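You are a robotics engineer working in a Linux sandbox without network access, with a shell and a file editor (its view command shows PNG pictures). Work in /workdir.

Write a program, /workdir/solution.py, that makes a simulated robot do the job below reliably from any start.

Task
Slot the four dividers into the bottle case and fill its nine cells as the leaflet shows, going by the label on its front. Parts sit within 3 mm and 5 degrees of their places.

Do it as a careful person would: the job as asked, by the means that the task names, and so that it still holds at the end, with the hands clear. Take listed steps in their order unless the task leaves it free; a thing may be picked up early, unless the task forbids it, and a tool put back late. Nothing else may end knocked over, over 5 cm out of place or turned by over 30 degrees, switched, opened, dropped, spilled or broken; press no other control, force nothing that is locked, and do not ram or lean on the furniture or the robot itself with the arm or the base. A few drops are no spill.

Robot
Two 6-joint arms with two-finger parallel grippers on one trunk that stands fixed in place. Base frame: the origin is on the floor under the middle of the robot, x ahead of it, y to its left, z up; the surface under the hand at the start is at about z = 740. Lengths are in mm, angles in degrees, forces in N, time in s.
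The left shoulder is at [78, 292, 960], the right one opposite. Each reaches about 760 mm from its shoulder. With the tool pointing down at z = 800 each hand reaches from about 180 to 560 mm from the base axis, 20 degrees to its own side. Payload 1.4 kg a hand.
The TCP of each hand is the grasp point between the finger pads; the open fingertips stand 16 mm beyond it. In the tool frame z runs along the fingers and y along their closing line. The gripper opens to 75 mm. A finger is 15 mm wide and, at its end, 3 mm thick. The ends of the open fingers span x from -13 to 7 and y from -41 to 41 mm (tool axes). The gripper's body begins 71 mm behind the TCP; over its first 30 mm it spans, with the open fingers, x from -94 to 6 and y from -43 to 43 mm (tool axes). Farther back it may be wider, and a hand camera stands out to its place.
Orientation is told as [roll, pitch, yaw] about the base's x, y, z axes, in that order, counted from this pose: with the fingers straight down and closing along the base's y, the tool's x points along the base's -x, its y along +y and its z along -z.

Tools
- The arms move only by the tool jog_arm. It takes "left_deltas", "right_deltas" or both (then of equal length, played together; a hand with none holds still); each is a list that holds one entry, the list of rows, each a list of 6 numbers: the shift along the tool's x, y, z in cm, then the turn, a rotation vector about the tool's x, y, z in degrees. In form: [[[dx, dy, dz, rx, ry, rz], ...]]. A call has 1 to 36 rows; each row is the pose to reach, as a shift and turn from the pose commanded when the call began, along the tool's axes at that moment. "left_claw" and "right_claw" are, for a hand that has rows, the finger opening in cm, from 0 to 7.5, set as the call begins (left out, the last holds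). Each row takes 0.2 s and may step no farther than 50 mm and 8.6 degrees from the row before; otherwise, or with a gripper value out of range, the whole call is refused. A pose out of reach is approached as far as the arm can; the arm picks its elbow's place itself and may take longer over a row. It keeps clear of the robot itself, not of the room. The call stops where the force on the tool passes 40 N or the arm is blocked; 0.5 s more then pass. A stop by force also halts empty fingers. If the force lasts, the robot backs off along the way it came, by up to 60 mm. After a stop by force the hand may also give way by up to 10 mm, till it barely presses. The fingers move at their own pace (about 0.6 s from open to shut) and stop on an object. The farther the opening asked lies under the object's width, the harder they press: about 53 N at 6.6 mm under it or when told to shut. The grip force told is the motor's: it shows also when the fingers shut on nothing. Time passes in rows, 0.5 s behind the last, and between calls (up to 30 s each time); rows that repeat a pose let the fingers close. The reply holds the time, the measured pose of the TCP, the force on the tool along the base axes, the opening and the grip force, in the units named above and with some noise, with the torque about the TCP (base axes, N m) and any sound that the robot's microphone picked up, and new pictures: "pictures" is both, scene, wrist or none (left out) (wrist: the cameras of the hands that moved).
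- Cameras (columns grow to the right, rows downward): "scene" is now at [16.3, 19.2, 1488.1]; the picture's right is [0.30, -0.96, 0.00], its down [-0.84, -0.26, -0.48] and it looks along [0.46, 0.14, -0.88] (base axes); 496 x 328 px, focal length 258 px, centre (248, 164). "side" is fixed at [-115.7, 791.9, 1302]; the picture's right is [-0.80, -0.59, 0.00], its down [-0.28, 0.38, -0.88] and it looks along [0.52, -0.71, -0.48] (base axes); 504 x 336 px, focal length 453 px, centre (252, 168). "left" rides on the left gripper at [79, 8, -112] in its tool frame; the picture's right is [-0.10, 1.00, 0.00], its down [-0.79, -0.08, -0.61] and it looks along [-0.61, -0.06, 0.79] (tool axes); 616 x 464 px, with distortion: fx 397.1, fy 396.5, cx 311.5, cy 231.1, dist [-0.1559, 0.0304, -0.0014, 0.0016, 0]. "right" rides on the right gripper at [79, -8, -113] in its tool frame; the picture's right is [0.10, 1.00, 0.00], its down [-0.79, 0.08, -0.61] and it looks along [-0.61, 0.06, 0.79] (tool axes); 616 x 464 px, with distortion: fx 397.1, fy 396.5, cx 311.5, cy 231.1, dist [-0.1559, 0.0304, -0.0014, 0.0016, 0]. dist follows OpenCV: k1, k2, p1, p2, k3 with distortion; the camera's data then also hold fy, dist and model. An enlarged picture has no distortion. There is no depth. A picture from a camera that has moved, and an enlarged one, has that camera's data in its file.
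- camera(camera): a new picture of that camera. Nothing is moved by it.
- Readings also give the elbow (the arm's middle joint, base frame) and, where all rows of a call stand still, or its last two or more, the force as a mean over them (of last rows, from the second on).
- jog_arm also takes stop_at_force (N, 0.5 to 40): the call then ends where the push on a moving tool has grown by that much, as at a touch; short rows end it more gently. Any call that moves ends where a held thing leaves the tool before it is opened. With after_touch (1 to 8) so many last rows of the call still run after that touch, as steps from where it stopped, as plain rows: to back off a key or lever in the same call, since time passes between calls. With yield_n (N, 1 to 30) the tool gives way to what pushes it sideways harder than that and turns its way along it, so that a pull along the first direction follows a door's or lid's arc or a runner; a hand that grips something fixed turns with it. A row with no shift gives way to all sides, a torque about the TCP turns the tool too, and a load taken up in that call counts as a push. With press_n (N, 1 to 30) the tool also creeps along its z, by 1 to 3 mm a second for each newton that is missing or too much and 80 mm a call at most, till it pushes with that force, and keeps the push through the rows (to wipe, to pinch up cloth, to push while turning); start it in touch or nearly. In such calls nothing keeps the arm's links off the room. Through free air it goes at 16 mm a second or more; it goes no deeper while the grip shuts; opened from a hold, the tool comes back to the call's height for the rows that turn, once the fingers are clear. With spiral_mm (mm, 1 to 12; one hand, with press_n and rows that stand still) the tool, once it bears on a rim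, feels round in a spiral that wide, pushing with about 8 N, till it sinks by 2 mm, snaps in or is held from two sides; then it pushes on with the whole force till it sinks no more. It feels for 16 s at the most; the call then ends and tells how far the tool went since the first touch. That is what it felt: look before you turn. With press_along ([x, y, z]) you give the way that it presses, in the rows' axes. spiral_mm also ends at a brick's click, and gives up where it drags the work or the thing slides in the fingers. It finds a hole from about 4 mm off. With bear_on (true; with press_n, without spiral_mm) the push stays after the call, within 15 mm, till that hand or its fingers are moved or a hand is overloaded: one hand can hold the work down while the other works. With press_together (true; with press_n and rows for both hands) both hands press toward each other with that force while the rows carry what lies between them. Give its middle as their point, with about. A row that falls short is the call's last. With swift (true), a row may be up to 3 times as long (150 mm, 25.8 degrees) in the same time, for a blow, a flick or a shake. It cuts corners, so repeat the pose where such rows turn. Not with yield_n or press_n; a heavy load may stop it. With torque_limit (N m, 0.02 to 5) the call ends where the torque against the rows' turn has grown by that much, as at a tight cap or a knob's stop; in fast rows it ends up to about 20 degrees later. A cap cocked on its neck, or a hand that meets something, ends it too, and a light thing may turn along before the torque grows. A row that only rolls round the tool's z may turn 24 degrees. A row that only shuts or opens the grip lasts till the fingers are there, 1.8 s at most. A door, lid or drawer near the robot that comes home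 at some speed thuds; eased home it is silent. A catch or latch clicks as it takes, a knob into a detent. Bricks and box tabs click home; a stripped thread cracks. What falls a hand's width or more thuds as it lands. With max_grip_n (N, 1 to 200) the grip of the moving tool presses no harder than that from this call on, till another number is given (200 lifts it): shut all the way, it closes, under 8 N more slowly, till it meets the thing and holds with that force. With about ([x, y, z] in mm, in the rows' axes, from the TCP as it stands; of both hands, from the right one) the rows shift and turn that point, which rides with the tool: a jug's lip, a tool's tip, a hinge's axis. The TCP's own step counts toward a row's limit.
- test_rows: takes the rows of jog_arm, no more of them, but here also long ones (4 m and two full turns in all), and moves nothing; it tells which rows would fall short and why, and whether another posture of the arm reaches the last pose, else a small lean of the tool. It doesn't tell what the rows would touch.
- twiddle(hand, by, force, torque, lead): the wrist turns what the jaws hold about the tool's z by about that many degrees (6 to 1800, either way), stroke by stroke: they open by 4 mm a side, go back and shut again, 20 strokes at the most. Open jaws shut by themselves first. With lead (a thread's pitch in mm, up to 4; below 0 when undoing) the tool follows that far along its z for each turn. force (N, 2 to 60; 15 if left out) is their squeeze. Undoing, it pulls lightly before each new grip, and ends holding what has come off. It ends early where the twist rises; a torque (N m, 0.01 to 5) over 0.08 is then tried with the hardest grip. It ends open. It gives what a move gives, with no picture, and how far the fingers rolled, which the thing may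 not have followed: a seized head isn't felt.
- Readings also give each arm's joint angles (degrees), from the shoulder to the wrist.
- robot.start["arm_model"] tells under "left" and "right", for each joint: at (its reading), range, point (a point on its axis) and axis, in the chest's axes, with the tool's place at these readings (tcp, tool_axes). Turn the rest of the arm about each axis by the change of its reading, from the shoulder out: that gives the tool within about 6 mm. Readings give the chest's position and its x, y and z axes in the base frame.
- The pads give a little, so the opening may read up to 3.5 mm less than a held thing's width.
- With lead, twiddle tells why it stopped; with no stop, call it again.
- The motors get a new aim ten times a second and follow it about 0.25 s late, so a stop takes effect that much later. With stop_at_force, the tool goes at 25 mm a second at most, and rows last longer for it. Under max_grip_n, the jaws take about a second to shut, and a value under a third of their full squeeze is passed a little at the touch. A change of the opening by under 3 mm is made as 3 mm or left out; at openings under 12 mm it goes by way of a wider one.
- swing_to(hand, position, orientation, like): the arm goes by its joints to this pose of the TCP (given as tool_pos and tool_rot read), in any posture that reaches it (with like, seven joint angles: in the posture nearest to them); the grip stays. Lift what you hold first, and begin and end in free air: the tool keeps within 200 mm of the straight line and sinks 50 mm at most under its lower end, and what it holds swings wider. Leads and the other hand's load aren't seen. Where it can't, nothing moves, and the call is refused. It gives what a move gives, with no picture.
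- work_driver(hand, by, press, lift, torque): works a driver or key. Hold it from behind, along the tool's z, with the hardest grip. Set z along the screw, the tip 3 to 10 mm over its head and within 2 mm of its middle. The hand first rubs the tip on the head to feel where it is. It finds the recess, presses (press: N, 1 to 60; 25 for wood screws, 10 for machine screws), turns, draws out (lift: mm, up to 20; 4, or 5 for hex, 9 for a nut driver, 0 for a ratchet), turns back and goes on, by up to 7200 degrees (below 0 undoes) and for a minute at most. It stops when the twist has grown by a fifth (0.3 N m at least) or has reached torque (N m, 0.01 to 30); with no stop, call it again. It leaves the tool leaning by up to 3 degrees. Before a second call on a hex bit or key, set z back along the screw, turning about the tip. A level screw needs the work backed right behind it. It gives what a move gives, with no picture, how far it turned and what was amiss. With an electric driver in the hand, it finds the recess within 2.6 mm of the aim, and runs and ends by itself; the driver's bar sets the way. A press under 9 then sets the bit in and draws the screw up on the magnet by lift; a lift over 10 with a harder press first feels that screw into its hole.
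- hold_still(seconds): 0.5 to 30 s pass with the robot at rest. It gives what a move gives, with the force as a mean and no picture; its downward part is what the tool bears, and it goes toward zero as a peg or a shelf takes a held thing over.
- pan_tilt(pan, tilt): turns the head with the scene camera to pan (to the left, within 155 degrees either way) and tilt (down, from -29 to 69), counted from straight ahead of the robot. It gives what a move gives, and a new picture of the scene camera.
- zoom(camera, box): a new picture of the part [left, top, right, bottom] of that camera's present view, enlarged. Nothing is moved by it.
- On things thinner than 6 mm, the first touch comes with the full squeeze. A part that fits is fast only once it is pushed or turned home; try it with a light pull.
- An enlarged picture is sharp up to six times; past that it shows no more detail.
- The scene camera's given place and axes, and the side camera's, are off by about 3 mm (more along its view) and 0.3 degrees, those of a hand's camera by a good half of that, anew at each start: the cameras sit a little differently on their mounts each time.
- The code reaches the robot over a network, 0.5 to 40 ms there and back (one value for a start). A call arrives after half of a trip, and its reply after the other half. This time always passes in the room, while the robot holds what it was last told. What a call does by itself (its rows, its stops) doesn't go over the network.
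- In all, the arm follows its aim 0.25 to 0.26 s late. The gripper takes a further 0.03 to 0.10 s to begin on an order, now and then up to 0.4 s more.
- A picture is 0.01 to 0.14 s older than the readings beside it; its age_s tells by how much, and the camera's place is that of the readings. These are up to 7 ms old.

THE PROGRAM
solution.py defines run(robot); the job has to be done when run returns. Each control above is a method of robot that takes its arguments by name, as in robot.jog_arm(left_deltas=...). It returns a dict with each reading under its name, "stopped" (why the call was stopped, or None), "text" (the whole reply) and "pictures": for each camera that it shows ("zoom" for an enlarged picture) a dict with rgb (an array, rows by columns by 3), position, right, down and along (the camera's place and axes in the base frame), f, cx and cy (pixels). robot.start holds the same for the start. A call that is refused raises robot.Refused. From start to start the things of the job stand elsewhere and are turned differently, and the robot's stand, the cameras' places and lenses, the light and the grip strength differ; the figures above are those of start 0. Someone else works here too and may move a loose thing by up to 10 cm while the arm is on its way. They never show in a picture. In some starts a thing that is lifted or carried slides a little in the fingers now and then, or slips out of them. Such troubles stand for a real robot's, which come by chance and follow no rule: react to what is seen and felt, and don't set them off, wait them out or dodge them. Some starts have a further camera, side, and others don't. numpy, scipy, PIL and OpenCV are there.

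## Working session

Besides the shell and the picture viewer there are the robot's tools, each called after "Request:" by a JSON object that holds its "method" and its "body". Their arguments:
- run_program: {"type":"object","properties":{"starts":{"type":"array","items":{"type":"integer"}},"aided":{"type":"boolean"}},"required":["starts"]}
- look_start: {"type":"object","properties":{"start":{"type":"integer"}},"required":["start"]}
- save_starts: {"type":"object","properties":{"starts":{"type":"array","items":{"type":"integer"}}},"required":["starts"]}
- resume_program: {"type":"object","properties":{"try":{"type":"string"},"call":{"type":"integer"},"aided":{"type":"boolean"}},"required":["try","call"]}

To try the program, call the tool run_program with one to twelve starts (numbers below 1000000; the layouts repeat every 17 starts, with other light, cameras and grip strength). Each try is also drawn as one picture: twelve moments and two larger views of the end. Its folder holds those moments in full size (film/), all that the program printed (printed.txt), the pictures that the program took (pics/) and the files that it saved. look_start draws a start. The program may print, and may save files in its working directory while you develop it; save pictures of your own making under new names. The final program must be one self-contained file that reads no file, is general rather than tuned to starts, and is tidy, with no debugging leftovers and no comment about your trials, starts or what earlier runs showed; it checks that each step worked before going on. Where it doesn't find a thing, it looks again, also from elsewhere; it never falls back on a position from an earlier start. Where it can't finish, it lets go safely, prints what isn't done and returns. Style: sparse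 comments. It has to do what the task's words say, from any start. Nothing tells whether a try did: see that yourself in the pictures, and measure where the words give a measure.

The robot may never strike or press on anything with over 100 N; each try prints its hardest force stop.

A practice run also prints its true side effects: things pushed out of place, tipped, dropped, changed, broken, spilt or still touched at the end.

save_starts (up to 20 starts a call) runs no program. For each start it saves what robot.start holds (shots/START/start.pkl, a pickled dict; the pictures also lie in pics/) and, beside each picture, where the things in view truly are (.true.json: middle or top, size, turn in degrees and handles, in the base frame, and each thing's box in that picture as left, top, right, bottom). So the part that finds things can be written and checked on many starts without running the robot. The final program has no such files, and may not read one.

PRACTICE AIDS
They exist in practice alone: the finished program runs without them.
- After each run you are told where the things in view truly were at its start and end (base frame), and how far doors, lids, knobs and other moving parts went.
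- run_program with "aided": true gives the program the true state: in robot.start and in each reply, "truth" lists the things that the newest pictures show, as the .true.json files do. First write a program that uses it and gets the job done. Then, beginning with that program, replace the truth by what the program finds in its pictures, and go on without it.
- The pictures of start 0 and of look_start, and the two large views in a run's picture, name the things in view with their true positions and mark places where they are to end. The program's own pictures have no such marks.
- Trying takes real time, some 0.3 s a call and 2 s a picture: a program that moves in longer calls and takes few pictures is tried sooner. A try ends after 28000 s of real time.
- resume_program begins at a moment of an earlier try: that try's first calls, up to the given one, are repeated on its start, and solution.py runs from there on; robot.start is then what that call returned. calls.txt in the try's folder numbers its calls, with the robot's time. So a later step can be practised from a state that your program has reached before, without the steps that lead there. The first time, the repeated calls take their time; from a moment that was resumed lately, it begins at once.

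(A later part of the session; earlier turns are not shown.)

```bash
cd /workdir && cat lib/a_geo.py lib/b_view.py lib/c_things.py lib/d_world.py
```

```text
"""Slot four dividers into the bottle case and fill its nine cells as the leaflet shows.

Every thing has an edge model that is fitted to the head and wrist pictures. One Kalman filter
holds the places of the things together with the errors of the arms and the cameras.
Lengths are in mm, angles in degrees; poses are 4 x 4 matrices, often in batches.
"""
from collections import namedtuple
from functools import reduce

import cv2
import numpy as np
from numpy.linalg import inv, norm
from scipy.sparse.csgraph import dijkstra
from scipy.spatial.transform import Rotation

X, Y, Z = 0, 1, 2
TABLE = 740.0
DOWN = np.diag([-1.0, 1, -1, 1])


# Geometry

def shift(x, y, z):
    p = np.stack(np.broadcast_arrays(x, y, z), -1)
    T = np.broadcast_to(np.eye(4), p.shape[:-1] + (4, 4)).copy()
    T[..., :3, 3] = p
    return T


def turn(axis, degrees):
    a = np.radians(degrees)
    i, j = (axis + 1) % 3, (axis + 2) % 3
    T = np.broadcast_to(np.eye(4), np.shape(a) + (4, 4)).copy()
    T[..., i, i] = T[..., j, j] = np.cos(a)
    T[..., j, i] = np.sin(a)
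    T[..., i, j] = -np.sin(a)
    return T


def motion(d):
    """The pose for a shift and a rotation vector; twist is its inverse."""
    T = shift(d[..., 0], d[..., 1], d[..., 2])
    T[..., :3, :3] = Rotation.from_rotvec(np.radians(d[..., 3:])).as_matrix()
    return T


def twist(T):
    turned = np.degrees(Rotation.from_matrix(T[..., :3, :3]).as_rotvec())
    return np.concatenate([T[..., :3, 3], turned], -1)


def aim(heading, tilt):
    """A tool that points down, then is tilted forward, with its camera trailing."""
    return turn(Z, heading) @ turn(Y, -np.asarray(tilt, float)) @ DOWN


def chain(*batches):
    """Every product of one pose from each batch."""
    return reduce(lambda a, b: (a[:, None] @ b).reshape(-1, 4, 4), batches)


def apply(T, points):
    return points @ np.swapaxes(T[..., :3, :3], -1, -2) + T[..., None, :3, 3]


def origin(T):
    return T[..., :3, 3]


def bearing(v):
    return np.degrees(np.arctan2(v[..., 1], v[..., 0]))


def grid(*axes):
    return np.stack(np.meshgrid(*axes, indexing='ij'), -1).reshape(-1, len(axes)).astype(float)


def covariance(sigmas, frame=np.eye(4)):
    """Covariance of a twist whose independent parts are given in another frame."""
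    R, p = frame[:3, :3], origin(frame)
    A = np.block([[R, np.radians(np.cross(p, R.T).T)], [np.zeros((3, 3)), R]])
    return A * np.square(sigmas) @ A.T


# Solids are convex, each a set of 14 planes with outward normals.

def solid(planes):
    planes = np.resize(np.array(planes, float), (14, 4))
    return planes / norm(planes[:, :3], axis=1, keepdims=True)


def block(x0, x1, y0, y1, z0, z1):
    return solid([(-1, 0, 0, x0), (1, 0, 0, -x1), (0, -1, 0, y0), (0, 1, 0, -y1),
                  (0, 0, -1, z0), (0, 0, 1, -z1)])


def prism(z0, z1, r0, r1):
    slope = (r0 - r1) / (z1 - z0)
    sides = [(np.cos(a), np.sin(a), slope, -r0 - slope * z0) for a in np.arange(12) * np.pi / 6]
    return solid(sides + [(0, 0, -1, z0), (0, 0, 1, -z1)])


def rod(a, b, radius):
    d = b - a
    T = shift(*a) @ turn(Z, bearing(d)) @ turn(Y, np.degrees(np.arccos(d[2] / norm(d))))
    return prism(0, norm(d), radius, radius) @ inv(T)


def grown(solids, margin):
    return solids - [0, 0, 0, margin]


def distance(solids, points):
    """For each point, a lower bound of its distance from the solids."""
    flat = np.float32(points).reshape(-1, 3)
    planes = np.float32(solids)
    nearest = np.full(len(flat), np.inf, np.float32)
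    for s in planes:
        np.minimum(nearest, (s[:, :3] @ flat.T + s[:, 3:]).max(0), out=nearest)
    return nearest.reshape(points.shape[:-1])


def hidden(solids, points, eye):
    a = solids[..., :3] @ points.T + solids[..., 3:]
    b = (solids[..., :3] @ eye + solids[..., 3])[..., None]
    t = a / np.where(a == b, 1, a - b)
    enter = np.where(a > 0, np.where(b > 0, 2, t), 0).max(1)
    leave = np.where((a <= 0) & (b > 0), t, 1).min(1)
    return (enter < leave).any(0)


# Pictures

# Directions in the feature space (brightness, red against blue, green against both).
LIGHT, WARM, ANY = (1, 0, 0), (0, 1, 0), (0, 0, 0)
HUES = {'green': (0, 0, 1.3), 'orange': (0, 0.5, -1.3), 'purple': (0, -0.4, -1.1)}


def camera_pose(picture):
    T = shift(*picture['position'])
    axes = np.transpose([picture['right'], picture['down'], picture['along']])
    T[:3, :3] = Rotation.from_matrix(axes).as_matrix()
    return T


def sample(image, uv):
    count = uv.size // 2
    rows = np.resize(np.float32(uv), (count // 256 + 1, 256, 2))
    values = cv2.remap(image, rows, None, cv2.INTER_LINEAR, borderMode=cv2.BORDER_REPLICATE)
    return values.reshape(-1, 3)[:count].reshape(uv.shape[:-1] + (3,))


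class View:
    """A picture, with the camera's pose as a function of the filter's state."""

    def __init__(self, picture, pose):
        self.pose = pose
        self.rgb = np.float32(picture['rgb'])
        self.size = np.array(self.rgb.shape[1::-1])
        self.focal = np.array([picture['f'], picture.get('fy', picture['f'])])
        self.dist = picture.get('dist')
        # The head camera counts from the corner of the first pixel, not from its middle.
        self.centre = np.array([picture['cx'], picture['cy']]) - (0.5 if self.dist is None else 0)
        r, g, b = cv2.split(self.rgb)
        total = r + g + b + 30
        self.features = cv2.merge([np.log(total), 3 * (r - b) / total, 3 * (2 * g - r - b) / total / 2])
        self.slopes = {}

    def project(self, points):
        xy = points[..., :2] / np.maximum(points[..., 2:], 1)
        if self.dist is not None:
            k1, k2, p1, p2, k3 = self.dist
            x, y = xy[..., 0], xy[..., 1]
            r = np.minimum(x * x + y * y, 2)
            g = 1 + r * (k1 + r * (k2 + r * k3)) + 2 * (p1 * y + p2 * x)
            xy = np.stack([x * g + p2 * r, y * g + p1 * r], -1)
        return xy * self.focal + self.centre

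    def contains(self, uv, border=3):
        return ((uv > border) & (uv < self.size - 1 - border)).all(-1)

    def trace(self, T, edges):
        """Where edge points fall, and their normals there toward the brighter or hued side."""
        p = edges[:, :3]
        uv, ahead, aside = self.project(apply(T, np.stack([p, p + edges[:, 3:6], p + edges[:, 6:9]])))
        n = (ahead - uv)[:, ::-1] * [1, -1]
        n *= np.where((n * (aside - uv)).sum(1, keepdims=True) < 0, -1, 1)
        return uv, n / (norm(n, axis=1, keepdims=True) + 1e-9)

    def strength(self, uv, n, kinds, blur):
        """From 0 to 1, how well the blurred picture shows such edges at these places."""
        if blur not in self.slopes:
            soft = cv2.GaussianBlur(self.features, (0, 0), blur)
            self.slopes[blur] = [cv2.Sobel(soft, -1, d, 1 - d, scale=0.31 * np.hypot(blur, 1)) for d in (1, 0)]
        gx, gy = (sample(g, uv) for g in self.slopes[blur])
        nx, ny = np.float32(n.T[..., None])
        across, along = contrast(gx * nx + gy * ny, kinds), contrast(gx * ny - gy * nx, kinds)
        return np.clip((across - 0.6 * abs(along)) / 0.4, 0, 1) * self.contains(uv, 0)

    def match(self, uv, n, kinds, radius):
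        """The offset along each normal to the edge in the picture, and whether there is one."""
        def profile(image, middle, steps):
            line = middle[:, None] + steps[:, None] * n[:, None]
            return sum(sample(image, line + o * (n[:, ::-1] * [1, -1])[:, None]) for o in (-1.5, 0, 1.5)) / 3

        steps = np.arange(-radius - 2, radius + 2.1, 0.5)
        f = profile(self.features, uv, steps)
        g = contrast(f[:, 4:] - f[:, :-4], kinds[:, None])
        g, before, after, steps = g[:, 1:-1], g[:, :-2], g[:, 2:], steps[3:-3]
        score = ((g > before) & (g >= after) & (g > 0.1)) * np.minimum(g, 0.5) * np.exp(-(steps / radius) ** 2)
        offset = steps[score.argmax(1)]

        # The logarithm shifts edges toward their dark side, so finish on the plain colours.
        steps = np.arange(-2.25, 2.3, 0.25)
        f = profile(self.rgb, uv + offset[:, None] * n, steps)
        f = (f * (f[:, 15] - f[:, 3])[:, None]).sum(2)
        g = np.maximum(f[:, 4:] - f[:, :-4], 0)
        g = np.maximum(g - g.max(1, keepdims=True) / 2, 0) + 1e-6
        return offset + g @ steps[2:-2] / g.sum(1), score.max(1) > 0


def contrast(change, kinds):
    kinds = np.float32(kinds)
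    signed = np.einsum('...k,...k->...', change, kinds)
    if kinds.any(-1).all():
        return signed
    return np.where(kinds.any(-1), signed, 0.6 * np.sqrt(np.einsum('...k,...k->...', change, change)))


# Things. Each has its origin in the middle of its underside.

def edge(a, b, side, kind, count):
    """Rows of point, tangent, the side that has more of the feature, and that feature."""
    a, b = np.array(a, float), np.array(b, float)
    points = a + (np.arange(count)[:, None] + 0.5) / count * (b - a)
    return np.hstack([points, np.tile([*(b - a) / norm(b - a), *side, *kind], (count, 1))])


def placed(T, edges):
    R = T[:3, :3].T
    return np.hstack([apply(T, edges[:, :3]), edges[:, 3:6] @ R, edges[:, 6:9] @ R, edges[:, 9:]])


def seen_from(T, eye):
    return (eye - origin(T)) @ T[:3, :3]


def pinch(lowest, tilts):
    """Tool poses over the origin, with the lowest corner of the fingers at that height."""
    a = np.radians(tilts)
    height = lowest + 10 * np.cos(a) + np.where(a > 0, 6.5, -10) * np.sin(a)
    return shift(0, 0, height) @ aim(0, tilts) @ shift(0, 0, -6)


def straddle(lowest, tilts):
    """The same, but with the middle of the fingers' breadth over the origin."""
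    return shift((tilts - 45) / 5, 0, 0) @ pinch(lowest, tilts)


class Thing:
    """Each kind gives its solids, its edges, its stances on the table and the grips on it."""
    turns = np.eye(4)[None]    # those that leave its shape the same

    def __init__(self, world, colour=None):
        self.world, self.colour = world, colour
        self.slot = world.allot()
        self.parent = self.nominal = self.last = None
        self.dragged = np.zeros(3)

    def __str__(self):
        return ' '.join(filter(None, [self.colour, type(self).__name__.lower()]))

    @property
    def known(self):
        return self.nominal is not None and (not isinstance(self.parent, Thing) or self.parent.known)

    def pose(self, x=None):
        x = self.world.x if x is None else x
        T = self.nominal @ motion(x[..., self.slot])
        return T if self.parent is None else self.parent.pose(x) @ T

    def put(self, T, spread, parent=None):
        self.parent = parent
        self.nominal = T if parent is None else inv(parent.pose()) @ T
        self.world.reset(self.slot, spread)

    def astray(self):
        """How far it has been seen from where it was put."""
        return norm(self.world.x[self.slot][:2])

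    def heading(self, at_first):
        return at_first if self.last is None else bearing(self.last[:3, 0])

    def lose(self):
        if self.known:
            self.last = self.pose()
        self.parent = self.nominal = None

    def sliding(self, mm, degrees=0, T=None):
        """The spread of a thing that may have slid and turned on the table."""
        T = self.pose() if T is None else T
        middle = apply(T, np.array([[0, 0, self.height / 2]]))[0]
        return covariance([mm, mm, 0.02, 0.01, 0.01, degrees], inv(T) @ shift(*middle))

    @property
    def hull(self):
        return self.solids

    def parts(self):
        return [t for t in self.world.things if t.parent is self and t.nominal is not None]

    def vacant(self, seats):
        return [T for T in seats if all(norm(origin(T - part.nominal)) > 10 for part in self.parts())]


class Case(Thing):
    """The label is on the side toward -y."""
    half, height, wall, inside, rim, floor, groove = 79.5, 86.0, 76.0, 70.75, 82.0, 4.0, 24.1
    sides = turn(Z, np.arange(4) * 90)
    solids = np.vstack([block(inside, half, -half, half, 0, rim) @ sides,
                        block(wall, half, -half, half, 0, height) @ sides])
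    hull = np.array([block(-half, half, -half, half, 0, height)])
    footprint = grid(np.linspace(-half, half, 9), np.linspace(-half, half, 9), [3])
    grips = chain(sides, shift([-47, 0, 47], 75, 0), turn(Z, [0, 180]), straddle(62, np.arange(0, 31, 10)))
    depth, headroom, thickness, opening, convincing = rim - floor, 30, 8.75, 30, 70

    def stances(self):
        paint = None if self.parts() else (0, 0.6, 0)
        return [(turn(Z, self.heading(0) + np.arange(-45, 45, 3)), grid((-40, 40), (-40, 40), [43]), paint)]

    def edges(self, eye):
        w, h, i, rows = self.half, self.height, self.inside, []
        for T in self.sides:
            e, side = seen_from(T, eye), []
            if e[0] > w:
                side.append(edge((w, -75, 0), (w, 75, 0), (0, 0, 1), WARM, 20))
            side.append(edge((w, -75, h), (w, 75, h), (-1, 0, 0), LIGHT if e[0] > w else WARM, 20))
            if (e[0] > w) != (e[1] > w):
                side.append(edge((w, w, 5), (w, w, 80), (-1, -1, 0), WARM, 10))
            for c in (-48, 0, 48):
                side.append(edge((i, c - 16, self.rim), (i, c + 16, self.rim), (1, 0, 0), LIGHT, 5))
                if e[0] < 0:
                    side.append(edge((i, c - 16, self.floor), (i, c + 16, self.floor), (-1, 0, 0), LIGHT, 3))
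            if e[0] < 30 and not self.parts():
                for y, d in grid((-self.groove, self.groove), (-1, 1)):
                    if d * (e[1] - y) > 0:
                        side.append(edge((i, y + 2.1 * d, 10), (i, y + 2.1 * d, 72), (0, d, 0), LIGHT, 8))
            rows.append(placed(T, np.vstack(side)))
        return np.vstack(rows)


class Divider(Thing):
    half, height = 75.0, 78.0
    solids = np.array([block(-half, half, -1.5, 1.5, 0, height)])
    balls = grid(np.linspace(-half, half, 11), [0], (0, 26, 52, height), [1.5])
    turns = turn(Z, [0, 180])
    grips = straddle(height - 21, np.arange(0, 41, 5))
    play = covariance([0.7, 0.4, 0.3, 1.2, 0.1, 0.2])
    thickness, opening, brink, tolerance = 3, 26, 7, 1.2

    def edges(self, eye):
        w, h, brown = self.half, self.height, self.colour == 'brown'
        s, count = np.copysign(1.5, eye[1]), 6 if norm(eye) > 250 else 12
        rows = [edge((-66, s, 0), (66, s, 0), (0, 0, 1), ANY, 14)]
        for c in (-50, 0, 50):
            rows.append(edge((c - 18, s, h), (c + 18, s, h), (0, -s, 0), LIGHT, count))
            rows.append(edge((c - 18, -s, h), (c + 18, -s, h), (0, s, 0), (0.7, 0.7, 0) if brown else LIGHT, count))
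        for d in (-1, 1):
            y = -s if d * eye[0] > w else s
            rows.append(edge((d * w, y, 10), (d * w, y, h - 6), (-d, 0, 0), ANY, 10))
            if d * eye[0] < w:
                x, z = (w, h - 3) if d * eye[0] + eye[2] > w + h else (w - 3, h)
                rows.append(edge((d * x, -0.6, z), (d * x, 0.6, z), (-d, 0, -1), (0.7, 0.7, 0), 3))
        return np.vstack(rows)


class Rack(Thing):
    """The dividers stand along x, in two rails."""
    height, base = 28.0, 6.0
    slots = shift(0, np.array([-75, -25, 25, 75]), base)
    solids = np.array([block(-70, 70, -95, 95, 0, base),
                       block(-63, -47, -95, 95, 0, height), block(47, 63, -95, 95, 0, height)])
    footprint = grid(np.linspace(-75, 75, 9), np.linspace(-95, 95, 11), [3])
    grips = chain(shift(*grid((-55, 55), (-50, 0, 50), [0]).T), turn(Z, [90, -90]), straddle(11, np.arange(0, 31, 10)))
    depth, headroom, thickness, opening, convincing = height - base, 12, 16, 36, 40

    def stances(self):
        return [(turn(Z, self.heading(-90) + np.arange(-90, 90, 4)), grid((-30, 30), (-30, 30), [15]), (0, 1.5, 0))]

    def edges(self, eye):
        rows = []
        for k, (a, b) in enumerate([(70, 95), (95, 70)] * 2):
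            T = turn(Z, 90 * k)
            z = 0 if seen_from(T, eye)[0] > a else self.base
            rows.append(placed(T, edge((a, 4 - b, z), (a, b - 4, z), (-1, 0, 1), WARM, 16)))
        for part in self.parts():
            rows.append(placed(part.nominal, part.edges(seen_from(part.nominal, eye))))
        return np.vstack(rows)


class Bottle(Thing):
    radius, height, cap, neck, shoulder, heel = 21.0, 137.0, 12.25, 115.7, 103.0, 3.5
    solids = np.array([prism(0, shoulder, radius, radius), prism(shoulder, neck, radius, cap),
                       prism(neck, height, cap, cap)])
    turns = turn(Z, np.arange(0, 360, 10))
    balls = np.vstack([turns[::3, :, 0] * radius, grid([0], [0], np.linspace(radius, 100, 6), [radius])])
    footprint = turns[::3, :3, 0] * radius
    grips = pinch(neck + 2.5, np.r_[-65, -50, 0:60:5, 60:91:10])
    play = covariance([1.3, 1.3, 0.3, 0.2, 0.2, 0])
    thickness, opening, brink, tolerance, convincing = 24, 44, 4.5, 0.9, 22

    def stances(self):
        lying = turn(Z, np.arange(0, 360, 8)) @ shift(-95, 0, self.radius) @ turn(Y, 90)
        paint = (0, 0.3, 0) if self.colour == 'orange' else HUES[self.colour]
        return [([np.eye(4)], grid([0], [0], (100, 112)), paint),
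                (lying, grid([0], [0], [self.radius]), paint)]

    def edges(self, eye):
        hue, rows = HUES[self.colour], []
        away = max(norm(eye[:2]), self.radius + 1)
        flanks = [(self.radius, 3, 18, hue, 3), (self.radius, 18, 68, ANY, 8), (self.radius, 68, 100, hue, 9),
                  (self.cap, self.neck + 3, self.height - 2, ANY if eye[2] - self.height > away else hue, 6)]
        for r, z0, z1, kind, count in flanks:
            for d in (-1, 1):
                T = turn(Z, d * np.degrees(np.arccos(r / away)))
                rows.append(placed(T, edge((r, 0, z0), (r, 0, z1), (-1, 0, 0), kind, count)))
        for a in range(-170, 180, 20):
            T, ring = turn(Z, a), []
            facing = away * np.cos(np.radians(a))
            if (facing > self.cap) != (eye[2] > self.height):
                ring.append((self.cap, self.height, -1, -1, hue))
            elif facing > self.cap:
                ring.append((self.cap, self.height, -1, 1, ANY))
            if facing > self.cap and eye[2] > self.height:
                ring.append((self.cap, self.neck, 1, -1, LIGHT))
            if (facing > self.radius) == (eye[2] > 0):
                ring.append((self.radius, self.heel, -1, 1, hue))
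            rows += [placed(T, edge((r, -1, z), (r, 1, z), (dr, 0, dz), kind, 1)) for r, z, dr, dz, kind in ring]
        return placed(turn(Z, bearing(eye)), np.vstack(rows))


class Leaflet(Thing):
    """Its origin is the middle of the sheet's lower edge; it leans back toward +y."""
    height, half, lean = 297.0, 210.0, 27.0
    solids = np.array([block(-half, half, 0, 40, -20, height) @ turn(X, lean)])
    convincing, paper = 20, (1, 0.7, 0)

    def stances(self):
        return [(turn(Z, np.arange(-120, -59, 2)), grid([6], (-10, 10), [10]), self.paper)]

    def edges(self, eye):
        w, paper = self.half, self.paper
        rows = [edge((-w, 0, 0), (w, 0, 0), (0, 0, 1), paper, 40)]
        rows += [edge((d * w, 0, 0), (d * w, 0, 200), (-d, 0, 0), paper, 20) for d in (-1, 1)]
        return placed(turn(X, -self.lean), np.vstack(rows))


# Estimation

GROUND = np.array([block(-500, 1500, -1500, 1500, 0, TABLE)])
PLATE = np.array([block(-200, 160, -435, 435, 600, 855)])


class World:
    """An extended Kalman filter over the places of the things and the errors of the robot."""

    def __init__(self):
        self.x, self.P = np.zeros(0), np.zeros((0, 0))
        self.things, self.arms = [], []
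        self.random = np.random.default_rng(0)
        self.jitter = self.allot()

    def allot(self):
        self.x, self.P = np.pad(self.x, (0, 6)), np.pad(self.P, (0, 6))
        return slice(len(self.x) - 6, len(self.x))

    def add(self, kind, colour=None):
        self.things.append(kind(self, colour))
        return self.things[-1]

    def reset(self, slot, spread):
        self.fade(slot, 0, spread)

    def fade(self, slot, keep, spread):
        self.x[slot] *= keep
        self.P[slot] *= keep
        self.P[:, slot] *= keep
        self.P[slot, slot] += (1 - keep ** 2) * spread

    def view(self, picture, pose):
        self.reset(self.jitter, covariance([0.1] * 3 + [0.04 if 'dist' in picture else 0.005] * 3))
        return View(picture, lambda x: pose(x) @ motion(x[..., self.jitter]))

    def solids(self, things, x=None):
        known = [t.solids @ inv(t.pose(x)) for t in things if t.known]
        return np.concatenate(known + [np.zeros((0, 14, 4))])

    def visible(self, view, thing, points, x, alone=False):
        """Which of the thing's points show in the picture; alone, only its own body hides any."""
        camera, points = view.pose(x), apply(thing.pose(x), points)
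        own = [thing] + (thing.parts() if isinstance(thing, Rack) else [])
        solids = grown(self.solids(own, x), -1.2)
        if alone:
            return ~hidden(solids, points, origin(camera))
        others = grown(self.solids([t for t in self.things if t not in own], x), 1.0)
        solids = np.concatenate([solids, others, PLATE] + [grown(arm.solids(x), 2.0) for arm in self.arms])
        return view.contains(view.project(apply(inv(camera), points))) & ~hidden(solids, points, origin(camera))

    def outline(self, view, thing, x, alone=False):
        edges = thing.edges(seen_from(thing.pose(x), origin(view.pose(x))))
        return edges[self.visible(view, thing, edges[:, :3], x, alone)]

    def linearise(self, view, thing, x):
        steps = x + 1e-3 * np.eye(len(x) + 1, len(x), -1)
        T = inv(view.pose(steps)) @ thing.pose(steps)
        return T[0], twist(inv(T[0]) @ T[1:]).T / 1e-3

    def search(self, view, thing, P):
        """A coarse search among the states that the filter finds likely."""
        edges = self.outline(view, thing, self.x)
        if len(edges) < 10:
            return self.x
        edges = edges[::1 + len(edges) // 130]
        T, A = self.linearise(view, thing, self.x)
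        n, J = view.trace(T, edges)[1], sensitivity(view, T, edges)
        variances, axes = np.linalg.eigh(A @ P @ A.T + 1e-8 * np.eye(6))
        L = P @ A.T @ axes / np.sqrt(variances)
        _, pixels, directions = np.linalg.svd(J @ A @ L / np.sqrt(len(J)), full_matrices=False)
        L = L @ directions.T
        best, radius = np.zeros((1, 6)), pixels[0]
        count = int(np.clip(60 * np.prod(np.maximum(pixels / 2, 1)), 300, 5000))
        while radius > 0.7:
            noise = self.random.normal(size=(count, 6)) * np.minimum(1.2, 1.2 * radius / (pixels + 1e-9))
            z = np.vstack([best, np.resize(best, noise.shape) + noise])
            states = self.x + z @ L.T
            uv = view.project(apply(inv(view.pose(states)) @ thing.pose(states), edges[:, :3]))
            blur = 4 if radius > 10 else 2 if radius > 3 else 1
            score = view.strength(uv, n, edges[:, 9:], blur).mean(1) - 0.003 * (z * z).sum(1)
            best, radius, count = z[np.argsort(-score)[:20]], radius / 2, min(count, 800)
        return self.x + L @ best[0]

    def fit(self, view, thing, spread=0):
        """How many edge points agree and how many should show, and the state that follows."""
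        P = self.P.copy()
        P[thing.slot, thing.slot] += spread
        x = self.search(view, thing, P)
        for radius in (4, 3, 2, 2):
            edges = self.outline(view, thing, x)
            if len(edges) < 10:
                return 0, 0, self.x, P
            T, A = self.linearise(view, thing, x)
            offset, found = view.match(*view.trace(T, edges), edges[:, 9:], radius)
            J, S, before = sensitivity(view, T, edges), A @ P @ A.T, A @ (self.x - x)
            rest = offset
            for _ in range(4):
                w = found / (1 + (4 * rest / radius) ** 2) / 0.7 ** 2
                # Blur may move all edges in or out alike.
                B = (J - w @ J / (w.sum() + 0.2 ** -2)).T * w
                K = inv(np.eye(6) + B @ J @ S)
                pull = K @ B @ (offset - J @ before)
                rest = offset - J @ (before + S @ pull)
            x = self.x + P @ A.T @ pull
        agree = found & (abs(rest) < np.maximum(1, 0.7 * view.focal[0] / apply(T, edges[:, :3])[:, 2]))
        P = P - P @ A.T @ K @ B @ J @ A @ P
        return agree.sum(), len(agree), x, (P + P.T) / 2

    def observe(self, view, thing, *spreads):
        """Updates the filter if the thing shows within one of the spreads; None if it is out of sight.
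        A wider spread has to give a clearly better fit."""
        best, state = 0.5, None
        for k, spread in enumerate(spreads or [0]):
            agreeing, shown, x, P = self.fit(view, thing, spread)
            if shown < 24 and k == 0:
                return None
            share = agreeing / max(shown, 24) - 0.15 * k
            if share > best:
                best, state = share, (x, P)
            if best > 0.7:
                break
        if state:
            self.x, self.P = state
        return bool(state)

    def absent(self, view, thing, spread):
        agreeing, shown = self.fit(view, thing, spread)[:2]
        return shown >= 30 and agreeing < 0.35 * shown

    def colours(self, view, points):
        """The features at these points, counted from those of the table, which fills most of a picture."""
        uv = view.project(apply(inv(view.pose(self.x)), points))
        ground = np.median(view.features[::8, ::8], (0, 1))
        return (sample(view.features, uv) - ground) * view.contains(uv, 0)[..., None]

    def scan(self, view, thing, attitudes, core, paint):
        """Poses on the table that suit the picture, best first: where the core's points show the
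        paint or, with no paint, near the thing's last place."""
        spots = grid(np.arange(140, 800, 4), np.arange(-560, 660, 4), [TABLE])
        if paint is None:
            spots = spots[norm(spots - origin(thing.last), axis=1) < 150]
        else:
            for point in core:
                spots = spots[self.colours(view, spots + point) @ paint > 0.2]
        spots = spots[~hidden(self.solids(self.things), spots + core[-1], origin(view.pose(self.x)))]
        to_camera, scores, poses = inv(view.pose(self.x)), [], []
        cells = (spots[:, :2] // 150) @ [100, 1]
        for cell in np.unique(cells):
            group = spots[cells == cell]
            middle = group.mean(0)
            for attitude in attitudes:
                T = shift(*middle) @ attitude
                thing.put(T, 0)
                edges = self.outline(view, thing, self.x, alone=True)
                edges = edges[::1 + len(edges) // 90]
                uv = view.project(apply(to_camera, apply(T, edges[:, :3]) + (group - middle)[:, None]))
                blur = 1 if norm(origin(to_camera @ T)) > view.focal[0] else 2
                score = view.strength(uv, view.trace(to_camera @ T, edges)[1], edges[:, 9:], blur).mean(1)
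                keep = np.argsort(-score)[:80]
                scores += list(score[keep])
                poses += list(shift(*group[keep].T) @ attitude)
        thing.nominal = None
        return [poses[i] for i in np.argsort(scores)[::-1]]

    def find(self, view, thing):
        """Seeks a thing anywhere on the table."""
        thing.nominal = None
        others = np.vstack([PLATE] + [t.hull @ inv(t.pose()) for t in self.things if t.known])
        best, most = None, thing.convincing
        for attitudes, core, paint in thing.stances():
            tried = []
            for T in self.scan(view, thing, attitudes, core, paint):
                axis = apply(T, np.linspace(0.1, 0.9, 5)[:, None] * [0, 0, thing.height])
                if any(norm(axis - other) < 25 for other in tried) or distance(others, axis).min() < 12:
                    continue
                tried.append(axis)
                thing.put(T, thing.sliding(2, 3, T))
                agreeing, shown = self.fit(view, thing)[:2]
                if agreeing ** 2 > most * shown:
                    best, most = T, agreeing ** 2 / shown
                if len(tried) == 8:
                    break
            if most > 2 * thing.convincing:
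                break
        if best is not None:
            thing.put(best, thing.sliding(4, 4, best))
        if best is None or not self.observe(view, thing):
            thing.nominal = None
        return thing.known


def sensitivity(view, T, edges):
    """How far each edge point moves along its normal for a twist of the thing."""
    uv, n = view.trace(T, edges)
    moved = view.project(apply(T @ motion(1e-3 * np.eye(6)), edges[:, :3]))
    return ((moved - uv) * n).sum(2).T / 1e-3
```

```bash
cd /workdir && cat lib/e_arm.py lib/f_plan.py
```

```text
# Arms

class Trouble(Exception):
    """A step has not worked."""


class Jam(Trouble):
    """The load does not go into its seat."""


TIP = DOWN @ shift(44, 0, 166.3)
LIMITS = np.array([[-148, -88, 2, -88, 2, -118], [173, 118, 175, 88, 178, 118]])
LEVERS = np.array([7, 7, 5.5, 4.5, 4, 2.5])             # about how far a degree moves the hand
FRICTION = np.array([0.3, 1.3, 0.7, 0.55, 0.5, 0.55])   # how far a joint trails its command
SAG = np.array([0, 0.45, 0.35, 0.4, 0, 0])              # and how far it gives under a bottle
# A finger along the tool's z: the x of its slanted back, and its thickness.
FINGER = np.array([(16, -9, 3), (8, -13, 3), (0, -19, 3.5), (-9, -26, 5), (-19, -34, 8),
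                   (-32, -45, 13), (-47, -62, 23), (-63, -85, 25)])


def links(side, q):
    """The frames of shoulder, elbow, wrist pivot, wrist and tool."""
    q = np.moveaxis(q, -1, 0)
    shoulder = shift(60, 300 * side, 960) @ turn(Z, -side * q[0]) @ shift(20, 0, 0)
    elbow = shoulder @ turn(Y, q[1]) @ shift(0, 0, 264)
    pivot = elbow @ turn(Y, q[2] - 90) @ shift(245, 0, 60)
    wrist = pivot @ turn(Y, q[3] - 90) @ shift(0, 0, -74)
    return np.stack([shoulder, elbow, pivot, wrist, wrist @ turn(X, side * (q[4] - 90)) @ turn(Z, side * q[5]) @ TIP])


def joints(side, T):
    """The joint angles for a tool pose; out of reach, the elbow comes out straight."""
    wrist = shift(-60, -300 * side, -960) @ T @ inv(TIP)
    heading = bearing(origin(wrist))
    M = turn(Z, -heading) @ wrist
    pitch = np.arctan2(M[..., 0, 2], M[..., 2, 2])
    r, z = M[..., 0, 3] - 20 + 74 * np.sin(pitch), M[..., 2, 3] + 74 * np.cos(pitch)
    upper, fore = 264, np.hypot(245, 60)
    bend = np.arccos(np.clip((r * r + z * z - upper ** 2 - fore ** 2) / (2 * upper * fore), -1, 1))
    q1 = np.arctan2(r, z) - np.arctan2(fore * np.sin(bend), upper + fore * np.cos(bend))
    q2 = bend + np.arctan2(60, 245)
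    q4 = np.pi / 2 - side * np.arcsin(np.clip(M[..., 1, 2], -1, 1))
    q5 = side * np.arctan2(M[..., 1, 0], M[..., 1, 1])
    return np.degrees(np.stack([-side * np.radians(heading), q1, q2, pitch + np.pi - q1 - q2, q4, q5], -1))


def strides(side, path):
    """The length of each step along joint angles; 1 mm counts like the turn that a row allows with it."""
    tools = links(side, path)[-1]
    steps = twist(inv(tools[:-1]) @ tools[1:])
    return np.max([norm(steps[:, :3], axis=1), 5.9 * norm(steps[:, 3:], axis=1),
                   0.5 * norm(np.diff(path, axis=0) * LEVERS, axis=1)], 0)


def refined(side, path, longest):
    counts = np.ceil(strides(side, path) / longest + 1e-9).astype(int)
    return np.vstack([path[:1]] + [np.linspace(a, b, n + 1)[1:] for a, b, n in zip(path, path[1:], counts)])


def reading_pose(position, angles):
    return shift(*position) @ turn(Z, angles[2]) @ turn(Y, angles[1]) @ turn(X, angles[0]) @ DOWN


class Arm:
    """Joint angles are those of the motors; poses are where the tool truly is."""

    def __init__(self, robot, world, name):
        self.robot, self.world, self.name = robot, world, name
        self.side = 1 if name == 'left' else -1
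        self.foot = shift(60, 300 * self.side, 920)
        self.offsets, self.base, self.backlash, self.lens, self.drift = (world.allot() for _ in range(5))
        self.forget()
        world.arms.append(self)
        self.slack = np.zeros(6)
        self.q = self.load = None
        self.read(robot.start)
        self.commanded = self.q
        self.synchronised = False
        self.lags = [np.array([-FRICTION, FRICTION]) - sag for sag in (0, SAG)]
        self.mount = inv(self.reading) @ camera_pose(robot.start['pictures'][name])

    def forget(self):
        """Starts anew on the errors of the arm."""
        for slot, sigmas in ((self.offsets, [0.6, 0.6, 0.6, 4, 2.5, 2.5]), (self.base, [18, 18, 14, 0.6, 0.6, 0.4]),
                             (self.backlash, [0.1] * 6), (self.lens, [1.5, 1.5, 2, 0.25, 0.25, 0.25]),
                             (self.drift, [0.05] * 6)):
            self.world.reset(slot, covariance(sigmas))
        self.world.x[self.backlash] = 0.1
        self.sightings = 0

    def read(self, reply):
        self.width = reply[self.name + '_gripper_width']
        self.update(reading_pose(reply[self.name + '_tool_pos'], reply[self.name + '_tool_rot']))

    def update(self, reading):
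        before, self.reading, self.q = self.q, reading, joints(self.side, reading)
        if before is not None:
            keep = np.exp(-norm((self.q - before) * LEVERS) / 250)
            self.world.fade(self.drift, keep, np.eye(6) * 0.05 ** 2)

    def errors(self, x):
        return x[..., self.offsets] + x[..., self.drift] - x[..., self.backlash] * self.slack

    def footing(self, x):
        return self.foot @ motion(x[..., self.base]) @ inv(self.foot)

    def frames(self, q, x=None):
        x = self.world.x if x is None else x
        return self.footing(x) @ links(self.side, q + self.errors(x))

    def pose(self, x=None):
        return self.frames(self.q, x)[-1]

    def camera(self, x):
        return self.pose(x) @ self.mount @ motion(x[..., self.lens])

    def solve(self, T):
        x = self.world.x
        return joints(self.side, inv(self.footing(x)) @ T) - self.errors(x)

    def freedom(self, q):
        """Degrees to spare at the joint limits and before the elbow is straight."""
        true = q + self.errors(self.world.x)
        motors, stops = (np.minimum(a - LIMITS[0], LIMITS[1] - a).min(-1) for a in (q, true))
        return np.minimum(np.minimum(motors - 1.2, stops + 1), (np.minimum(q, true)[..., 2] - 19) / 5)

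    def within(self, q):
        """The nearest joint angles that leave some freedom."""
        errors = self.errors(self.world.x)
        q = np.clip(q, LIMITS[0] + 4 - np.minimum(errors, 0), LIMITS[1] - 4 - np.maximum(errors, 0))
        return np.maximum(q, [-180, -180, 35, -180, -180, -180])

    def solids(self, x=None):
        frames = self.frames(self.q, x)
        shoulder, elbow, pivot, wrist, _ = origin(frames)
        inner = self.width / 2
        fingers = [solid([(1, 0, 0, -7), (-1, 0, 0.9, -24), (0, 0, 1, -16), (0, 0, -1, -71), (0, -d, 0, inner),
                          (0, d, 0.3, -inner - 8), (0, d, 0, -inner - 25)]) for d in (-1, 1)]
        hand = fingers + [block(-94, 7, -52, 52, -101, -62), prism(-166, -101, 33, 33) @ shift(44, 0, 0),
                          rod(np.array([-20, 0, -135]), apply(self.mount, np.array([[0, 0, -24]]))[0], 8),
                          block(-15, 15, -15, 15, -32, -12) @ inv(self.mount)]
        housings = [block(-45, 80, -40, 40, -36, 119) @ inv(frames[3]),
                    block(-48, 50, -55, 55, -45, 90) @ inv(frames[1])]
        return np.vstack([np.array(hand) @ inv(frames[-1]), housings,
                          [rod(wrist, pivot, 42), rod(pivot, elbow, 48), rod(elbow, shoulder, 50)]])

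    def balls(self, width):
        """Centres and radii, in the tool's frame, that outline the hand."""
        rows = [(x, d * (width / 2 + y), z, 0) for z, back, thick in FINGER
                for x in (back, back / 2 + 3, 6.5) for y in (0, thick) for d in (-1, 1)]
        rows += [(x, y, -84, 19) for x in (-77, -44, -11) for y in (-34, 0, 34)]
        rows += [(-44, 0, -130, 35), (-44, 0, -166, 40), (10, 0, -132, 10), (35, 0, -130, 10), (60, 0, -128, 10)]
        return np.array(rows + [(*apply(self.mount, np.array([[0, 0, -14]]))[0], 21)])

    def synchronise(self):
        """Makes the commanded pose a known one: the present one."""
        roll, pitch, yaw = Rotation.from_matrix((self.reading @ DOWN)[:3, :3]).as_euler('xyz', degrees=True)
        self.commanded = self.q
        self.read(self.robot.swing_to(hand=self.name, position=origin(self.reading).tolist(),
                                      orientation=[float(roll), float(pitch), float(yaw)]))
        self.synchronised = True

    def jog(self, commands, width=None):
        rows = twist(inv(links(self.side, self.commanded)[-1]) @ links(self.side, commands)[-1])
        order = {self.name + '_deltas': [(rows / [10, 10, 10, 1, 1, 1]).tolist()]}
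        if width is not None:
            order[self.name + '_claw'] = width / 10
        reply = self.robot.jog_arm(**order)
        before = self.q
        self.read(reply)
        self.slack = np.clip(self.slack + (self.q - before) / 0.15, -1, 1)
        self.commanded, self.synchronised = (self.q, False) if reply['stopped'] else (commands[-1], True)
        if self.load and not self.holds(self.load):
            lost, self.load = self.load, None
            lost.lose()
            raise Trouble('the %s has left the hand' % lost)
        if reply['stopped']:
            raise Trouble(reply['stopped'])

    def follow(self, path, speed=200, free=True):
        """Runs along joint angles, leading each joint by its lag, which a free move measures anew."""
        if not self.synchronised:
            self.synchronise()
        path = refined(self.side, np.vstack([self.q, path]), 20)
        way = np.r_[0, np.cumsum(strides(self.side, path) + 1e-6)]
        beats = np.arange(int(way[-1] / (0.2 * speed)) + 4) + 0.5
        done = np.r_[0, np.cumsum(np.minimum(np.minimum(beats, beats[::-1]), 3))]
        rows = np.transpose([np.interp(done / done[-1] * way[-1], way, column) for column in path.T])

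        # The shoulder's friction grows with the reach.
        lag, scales = self.lags[isinstance(self.load, Bottle)], np.ones_like(rows)
        scales[:, 1] = 0.15 + norm(origin(links(self.side, rows)[3] - self.foot)[:, :2], axis=1) / 470
        lead, sense, commands = self.commanded - self.q, np.zeros(6, int), [self.commanded]
        for i in range(1, len(rows)):
            change = rows[min(i + 3, len(rows) - 1)] - rows[i - 1]
            sense = np.where(abs(change) > 0.025, np.sign(change), sense).astype(int)
            wanted = np.where(sense, scales[i] * lag[(sense + 1) // 2, range(6)], lead)
            lead = lead + np.clip(wanted - lead, -1.5, 1.5)
            commands.append(rows[i] + lead)
        # Back from a stretch, the hand needs a while to get to where it is read.
        rest = 8 if rows[:, 2].min() < min(42, rows[-1, 2] - 15) else 1
        commands = refined(self.side, np.array(commands + commands[-1:] * rest), 47)[1:]
        for part in np.array_split(commands, (len(commands) - 1) // 36 + 1):
            self.jog(part)
        turned = abs(rows[-1] - rows[0]) > 0.5
        self.slack = np.where(turned, sense, self.slack)
        for j in np.flatnonzero(sense * free):
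            k = (sense[j] + 1) // 2
            news = 0.5 * np.clip((self.commanded[j] - self.q[j]) / scales[-1, j] - lag[k, j], -1, 1)
            lag[k, j] += news
            lag[1 - k, j] += 0.3 * news * turned[j]

    def line(self, T, speed=60, free=True):
        start = self.pose()
        d = twist(inv(start) @ T)
        path = self.solve(start @ motion(np.linspace(0.1, 1, 10)[:, None] * d))
        if self.freedom(path[-1]) < -0.3:
            raise Trouble('the %s arm cannot reach that far' % self.name)
        self.follow(path, speed, free)

    def reach(self, T, tolerance, speed):
        for _ in range(3):
            self.line(T, speed)
            miss = norm(origin(self.pose() - T))
            if miss < tolerance:
                break
        return miss

    def grip(self, width):
        if not self.synchronised:
            self.synchronise()
        if width == 0 or abs(width - self.width) > 2:
            self.jog(np.tile(self.commanded, (6, 1)), width)

    def look(self):
        picture = self.robot.camera(camera=self.name)['pictures'][self.name]
        self.update(camera_pose(picture) @ inv(self.mount))
        return self.world.view(picture, self.camera)

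    def holds(self, thing):
        return max(thing.thickness - 5, 0.7) < self.width < thing.thickness + 3

    def held(self):
        return inv(self.pose()) @ self.load.pose()

    def outline(self):
        """Balls for the hand and its load."""
        balls = [self.balls(self.width)]
        if self.load:
            balls.append(np.hstack([apply(self.held(), self.load.balls[:, :3]), self.load.balls[:, 3:]]))
        return np.vstack(balls)


# Routes

HEAD = np.array([16.0, 0, 1488])
BLANKET = np.array([block(160, 1500, -1500, 1500, 0, TABLE + 140)])    # whatever may have been moved
POSTS = np.array([prism(800, 1250, 55, 55) @ shift(-x, -y, 0) for x, y in ((65, 300), (65, -300), (-40, 0))])


def clearance(arm, q, solids, balls):
    """How far the hand, with what rides on it, and the wrist stay from the solids."""
    frames = arm.frames(q)
    hand = distance(np.vstack([solids, POSTS]), apply(frames[-1], balls[:, :3])) - balls[:, 3]
    elbow, pivot = origin(frames[1]), origin(frames[2])
    forearm = distance(solids, np.stack([pivot, (2 * pivot + elbow) / 3, (pivot + 2 * elbow) / 3], -2)) - 46
    return np.minimum(hand.min(-1), forearm.min(-1))


def overhead(arm, q, solids, balls):
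    """The nearest joint angles, higher up or drawn in, that keep well clear of the solids."""
    T = arm.frames(q)[-1]
    inward = turn(Z, bearing(origin(arm.foot) - origin(T)))
    up, back, tilt = grid(np.arange(0, 260, 15), np.arange(0, 200, 20), (0, 12, 25)).T
    moved = shift(*origin(T)) @ inward @ shift(back, 0, up) @ turn(Y, tilt) @ inv(inward) @ shift(*-origin(T)) @ T
    options = np.vstack([q, arm.within(arm.solve(moved))])
    cost = norm((options - q) * LEVERS, axis=1) + np.r_[0, back + 4 * tilt]
    return options[(cost + 100 * np.maximum(20 - clearance(arm, options, solids, balls), 0)).argmin()]


def route(arm, start, goal, solids, balls):
    """Corners of a clear way in joint space, from a lazily checked roadmap; wide berths first."""
    def apart(a, b):
        return norm((a - b) * LEVERS, axis=-1)

    ends = np.array([start, goal])
    room = clearance(arm, ends, solids, balls)
    freedom = min(arm.freedom(ends).min(), 1) - 0.1

    def clear(q, berth):
        wanted = np.minimum(berth, (room - 2 + 0.1 * apart(q[:, None], ends)).min(1))
        return (clearance(arm, q, solids, balls) > wanted) & (arm.freedom(q) > freedom)

    random = arm.world.random
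    for berth, count in ((30, 300), (18, 600), (11, 1200)):
        along = np.clip(random.uniform(-0.4, 1.4, (count, 1)), 0, 1)
        size = random.choice([15, 35, 70, 120], (count, 1))
        nodes = start + along * (goal - start) + random.normal(size=(count, 6)) * size / LEVERS * [1, 1, 1, 1, 0.5, 0.5]
        nodes = np.vstack([ends, nodes[clear(nodes, berth + 3)][:300]])
        cost = apart(nodes[:, None], nodes) + 60
        checked = set()
        for _ in range(count // 2):
            before = dijkstra(cost, indices=0, return_predecessors=True)[1]
            way = [1]
            while way[0] > 0:
                way.insert(0, before[way[0]])
            if way[0] < 0:
                break
            for a, b in zip(way, way[1:]):
                steps = np.linspace(nodes[a], nodes[b], int(cost[a, b] / 10))
                if (a, b) not in checked and not (clear(steps[::4], berth).all() and clear(steps, berth).all()):
                    cost[a, b] = cost[b, a] = np.inf
                    cost[a] *= 1.01
                    cost[:, b] *= 1.01
                    break
                checked.add((a, b))
            else:
                return nodes[way[1:]]
    return None


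# Plans

Place = namedtuple('Place', 'kind colour pose')
Pick = namedtuple('Pick', 'cost arm thing grip place')    # with no place, the bottle is set down on the way


def seat(x, y, yaw=0):
    return shift(x * Case.groove, y * Case.groove, Case.floor) @ turn(Z, yaw)


# The leaflet's steps; its rows run from the back of the case to the label.
CELLS = [['green', 'orange', 'purple'],
         ['purple', 'green', 'orange'],
         ['orange', 'purple', 'green']]
PLACES = ([Place(Divider, 'brown', seat(0, y)) for y in (1, -1)]
          + [Place(Divider, 'white', seat(x, 0, 90)) for x in (1, -1)]
          + [Place(Bottle, colour, seat(2 * row.index(colour) - 2, 2 - 2 * k))
             for colour in ('green', 'orange', 'purple') for k, row in enumerate(CELLS)])

BACK = 45.0                          # the hand comes in along its fingers from this far
DETOUR = 8.0                         # the cost of setting a bottle down to grip it anew
HOPELESS = 120.0                     # and that of what is out of reach


def clear_of(holder):
    """How far to lift a thing out of what it stands in."""
    return holder.depth + holder.headroom if holder else 25


class Planner:
    """Weighs grips and spots by the freedom of the joints and the room around the hand."""

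    def __init__(self, world, case, rack, leaflet):
        self.world, self.case, self.rack, self.leaflet = world, case, rack, leaflet
        self.bounds = None
        self.whim = 0    # the chance in the choice of a grip; it grows while steps fail

    def mark_table(self):
        """The table reaches at least as far as the things on it."""
        feet = np.vstack([apply(t.pose(), t.footprint) for t in self.world.things
                          if t.known and t.parent is None and t is not self.leaflet])
        self.bounds = feet.min(0)[:2] - 1, feet.max(0)[:2] + 1

    def on_table(self, points):
        return ((points[..., :2] > self.bounds[0]) & (points[..., :2] < self.bounds[1])).all(-1)

    def obstacles(self, *ignored):
        solids = [self.world.solids([t for t in self.world.things if t not in ignored]), GROUND, PLATE]
        if self.leaflet.known:
            solids.append([block(origin(self.leaflet.pose())[0] + 150, 1500, -1500, 1500, 0, TABLE + 200)])
        return np.vstack(solids)

    def rate(self, arm, thing, T, rise, solids=None, grips=None):
        """The cost of each grip in each of the thing's turns, at this pose; inf where it cannot be had."""
        tools = T @ thing.turns @ (thing.grips if grips is None else grips)[:, None]
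        q = arm.solve(np.stack([tools, shift(0, 0, rise) @ tools,
                                tools @ shift(0, 0, -BACK / 2), tools @ shift(0, 0, -BACK)]))
        freedom = arm.freedom(q).min(0)
        room = np.where(freedom > 1.5, 30.0, 0)
        if solids is not None:
            room[room > 0] = clearance(arm, q[:, room > 0], solids, arm.balls(thing.opening)).min(0, initial=30)
        cost = (8 / np.maximum(freedom, 1) + 30 / np.maximum(room, 1) + 3 * (1 + tools[..., 2, 2])
                + (q[0, ..., 5] / 80) ** 2 + (q[0, ..., 4] / 40 - 2.25) ** 2)
        return np.where(room > 4, cost, np.inf)

    def rate_place(self, arm, thing, place, solids=None, grips=None, case=None):
        """The same at a place in the case, where a tilted hand sees less."""
        grips = thing.grips if grips is None else grips
        case = self.case.pose() if case is None else case
        tilts = np.degrees(np.arccos(np.clip(-grips[:, 2, 2], -1, 1)))
        blindness = (np.maximum(tilts - 8, 0) / (8 if place.kind is Bottle else 14)) ** 2
        return self.rate(arm, thing, case @ place.pose, clear_of(self.case), solids, grips) + blindness[:, None]

    def rate_pick(self, arm, thing, *ignored):
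        return self.rate(arm, thing, thing.pose(), clear_of(thing.parent), self.obstacles(thing, *ignored))

    def spots(self, bottle):
        """Free spots on the table, spread over it, and the cost of their narrowness."""
        points = grid(np.arange(200, 640, 15), np.arange(-400, 500, 15), [TABLE])
        others = self.world.solids([t for t in self.world.things if t is not bottle])
        room = np.minimum(distance(others, points + [0, 0, 3]), distance(others, points + [0, 0, 80]))
        usable = (room > 45) & self.on_table(points - 21) & self.on_table(points + 21)
        usable &= ~hidden(others, points + [0, 0, 30], HEAD)
        chosen = []
        for i in np.flatnonzero(usable)[np.argsort(-room[usable])]:
            if all(norm(points[i] - points[j]) > 44 for j in chosen):
                chosen.append(i)
        return shift(*points[chosen].T), 100 / np.minimum(room[chosen], 100)

    def onward(self, bottle, spots, places):
        """From each spot, the cost of the best way into one of the places."""
        best = np.full(len(spots), np.inf)
        for arm in self.world.arms:
            solids = self.obstacles(bottle)
            put = np.min([self.rate_place(arm, bottle, place, solids).min(1) for place in places], 0, initial=np.inf)
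            usable = put < put.min() + 10
            for k, spot in enumerate(spots if usable.any() else []):
                pick = self.rate(arm, bottle, spot, 25, solids, bottle.grips[usable]).min(1)
                best[k] = min(best[k], (pick + put[usable]).min())
        return best

    def stopover(self, arm, bottle, places, grips):
        """For each grip, the cost and the pose of the best spot to set the bottle down."""
        spots, costs = self.spots(bottle)
        costs = costs + np.minimum(self.onward(bottle, spots, places), 100)
        solids = self.obstacles(bottle)
        best, poses = np.full(len(grips), np.inf), np.zeros((len(grips), 4, 4))
        for k in np.argsort(costs):
            if costs[k] > best.max():
                break
            cost = self.rate(arm, bottle, spots[k], 25, solids, grips) + costs[k]
            better = cost.min(1) < best
            best[better], poses[better] = cost.min(1)[better], spots[k] @ bottle.turns[cost.argmin(1)[better]]
        return best, poses

    def choose(self, things, places):
        """The best pick among these things for these places."""
        picks, starts = [Pick(np.inf, None, None, None, None)], []

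        def offer(arm, thing, start, rest, place):
            i, j = np.unravel_index((start + rest[:, None]).argmin(), start.shape)
            picks.append(Pick(start[i, j] + rest[i], arm, thing, thing.turns[j] @ thing.grips[i], place))
            picks.sort(key=lambda pick: pick.cost)

        for arm in self.world.arms:
            ends = [self.rate_place(arm, things[0], place, self.obstacles()).min(1) for place in places]
            for thing in things:
                start = self.rate_pick(arm, thing)
                start += self.whim * self.world.random.random(start.shape)
                starts.append((start.min(), arm, thing, start))
                for place, end in zip(places, ends):
                    offer(arm, thing, start, end, place)
        for least, arm, thing, start in sorted(starts, key=lambda entry: entry[0]):
            if isinstance(thing, Bottle) and least + DETOUR + 10 < picks[0].cost:
                usable = np.isfinite(start.min(1))
                rest = np.full(len(usable), np.inf)
                rest[usable] = self.stopover(arm, thing, places, thing.grips[usable])[0]
                offer(arm, thing, start, rest + DETOUR, None)
                if picks[0].cost < 60:
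                    break
        return picks[0]

    def blockers(self, things, others):
        """Those of the others without which one of the things could be gripped."""
        return [other for other in others if any(np.isfinite(self.rate_pick(arm, thing, other)).any()
                                                 for arm in self.world.arms for thing in things)]

    def case_effort(self, places, T):
        """The cost of all these places with the case at this pose; dividers come from the rack's side."""
        samples = {type(t): t for t in self.world.things}
        nearest = min(self.world.arms, key=lambda arm: norm(origin(arm.foot) - origin(self.rack.pose())))
        return sum(min(HOPELESS, *(self.rate_place(arm, samples[place.kind], place, case=T).min()
                                   for arm in (self.world.arms if place.kind is Bottle else [nearest])))
                   for place in places)

    def rack_effort(self, places, T):
        """The cost of the dividers that are left, with the rack at this pose."""
        total = 0
        for divider in self.rack.parts():
            costs = [self.rate(arm, divider, T @ divider.nominal, clear_of(self.rack)).min(1)
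                     + self.rate_place(arm, divider, place, self.obstacles()).min(1)
                     for arm in self.world.arms for place in places if place.colour == divider.colour]
            total += np.min(costs, initial=HOPELESS)
        return total

    def drag(self, thing, effort, gain):
        """The arm, the grip and the goal for sliding a thing to where the effort is less by that gain."""
        T = thing.pose()
        others = self.world.solids([t for t in self.world.things if t is not thing and t.parent is not thing])
        room = min(12, distance(others, apply(T, thing.footprint)).min() - 1)

        def total(goal):
            away = norm(origin(goal - T) + thing.dragged)
            return effort(goal) + away / 15 + (away > 45) * (12 + away / 10)

        steps = chain(turn(Z, np.arange(0, 360, 20)), shift([20, 30, 40, 60, 80, 110, 150], 0, 0))
        goals = [shift(*origin(step)) @ T for step in steps] + [shift(*-thing.dragged) @ T]
        options = []
        for goal in goals:
            swept = apply(np.linspace(T, goal, 6), thing.footprint)
            if distance(others, swept).min() > room and self.on_table(swept[-1]).mean() > 0.8:
                options.append((total(goal), goal))
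        limit = total(T) - gain
        for cost, goal in sorted(options, key=lambda option: option[0]):
            if cost > limit:
                break
            grips = []
            for arm in self.world.arms:
                costs = (self.rate(arm, thing, T, 0, self.obstacles(thing))
                         + self.rate(arm, thing, goal, 0, self.obstacles(thing, *thing.parts())))
                grips.append((costs.min(), arm, thing.grips[costs.argmin()]))
            cost, arm, grip = min(grips, key=lambda entry: entry[0])
            if cost < np.inf:
                return arm, grip, goal
        return None
```

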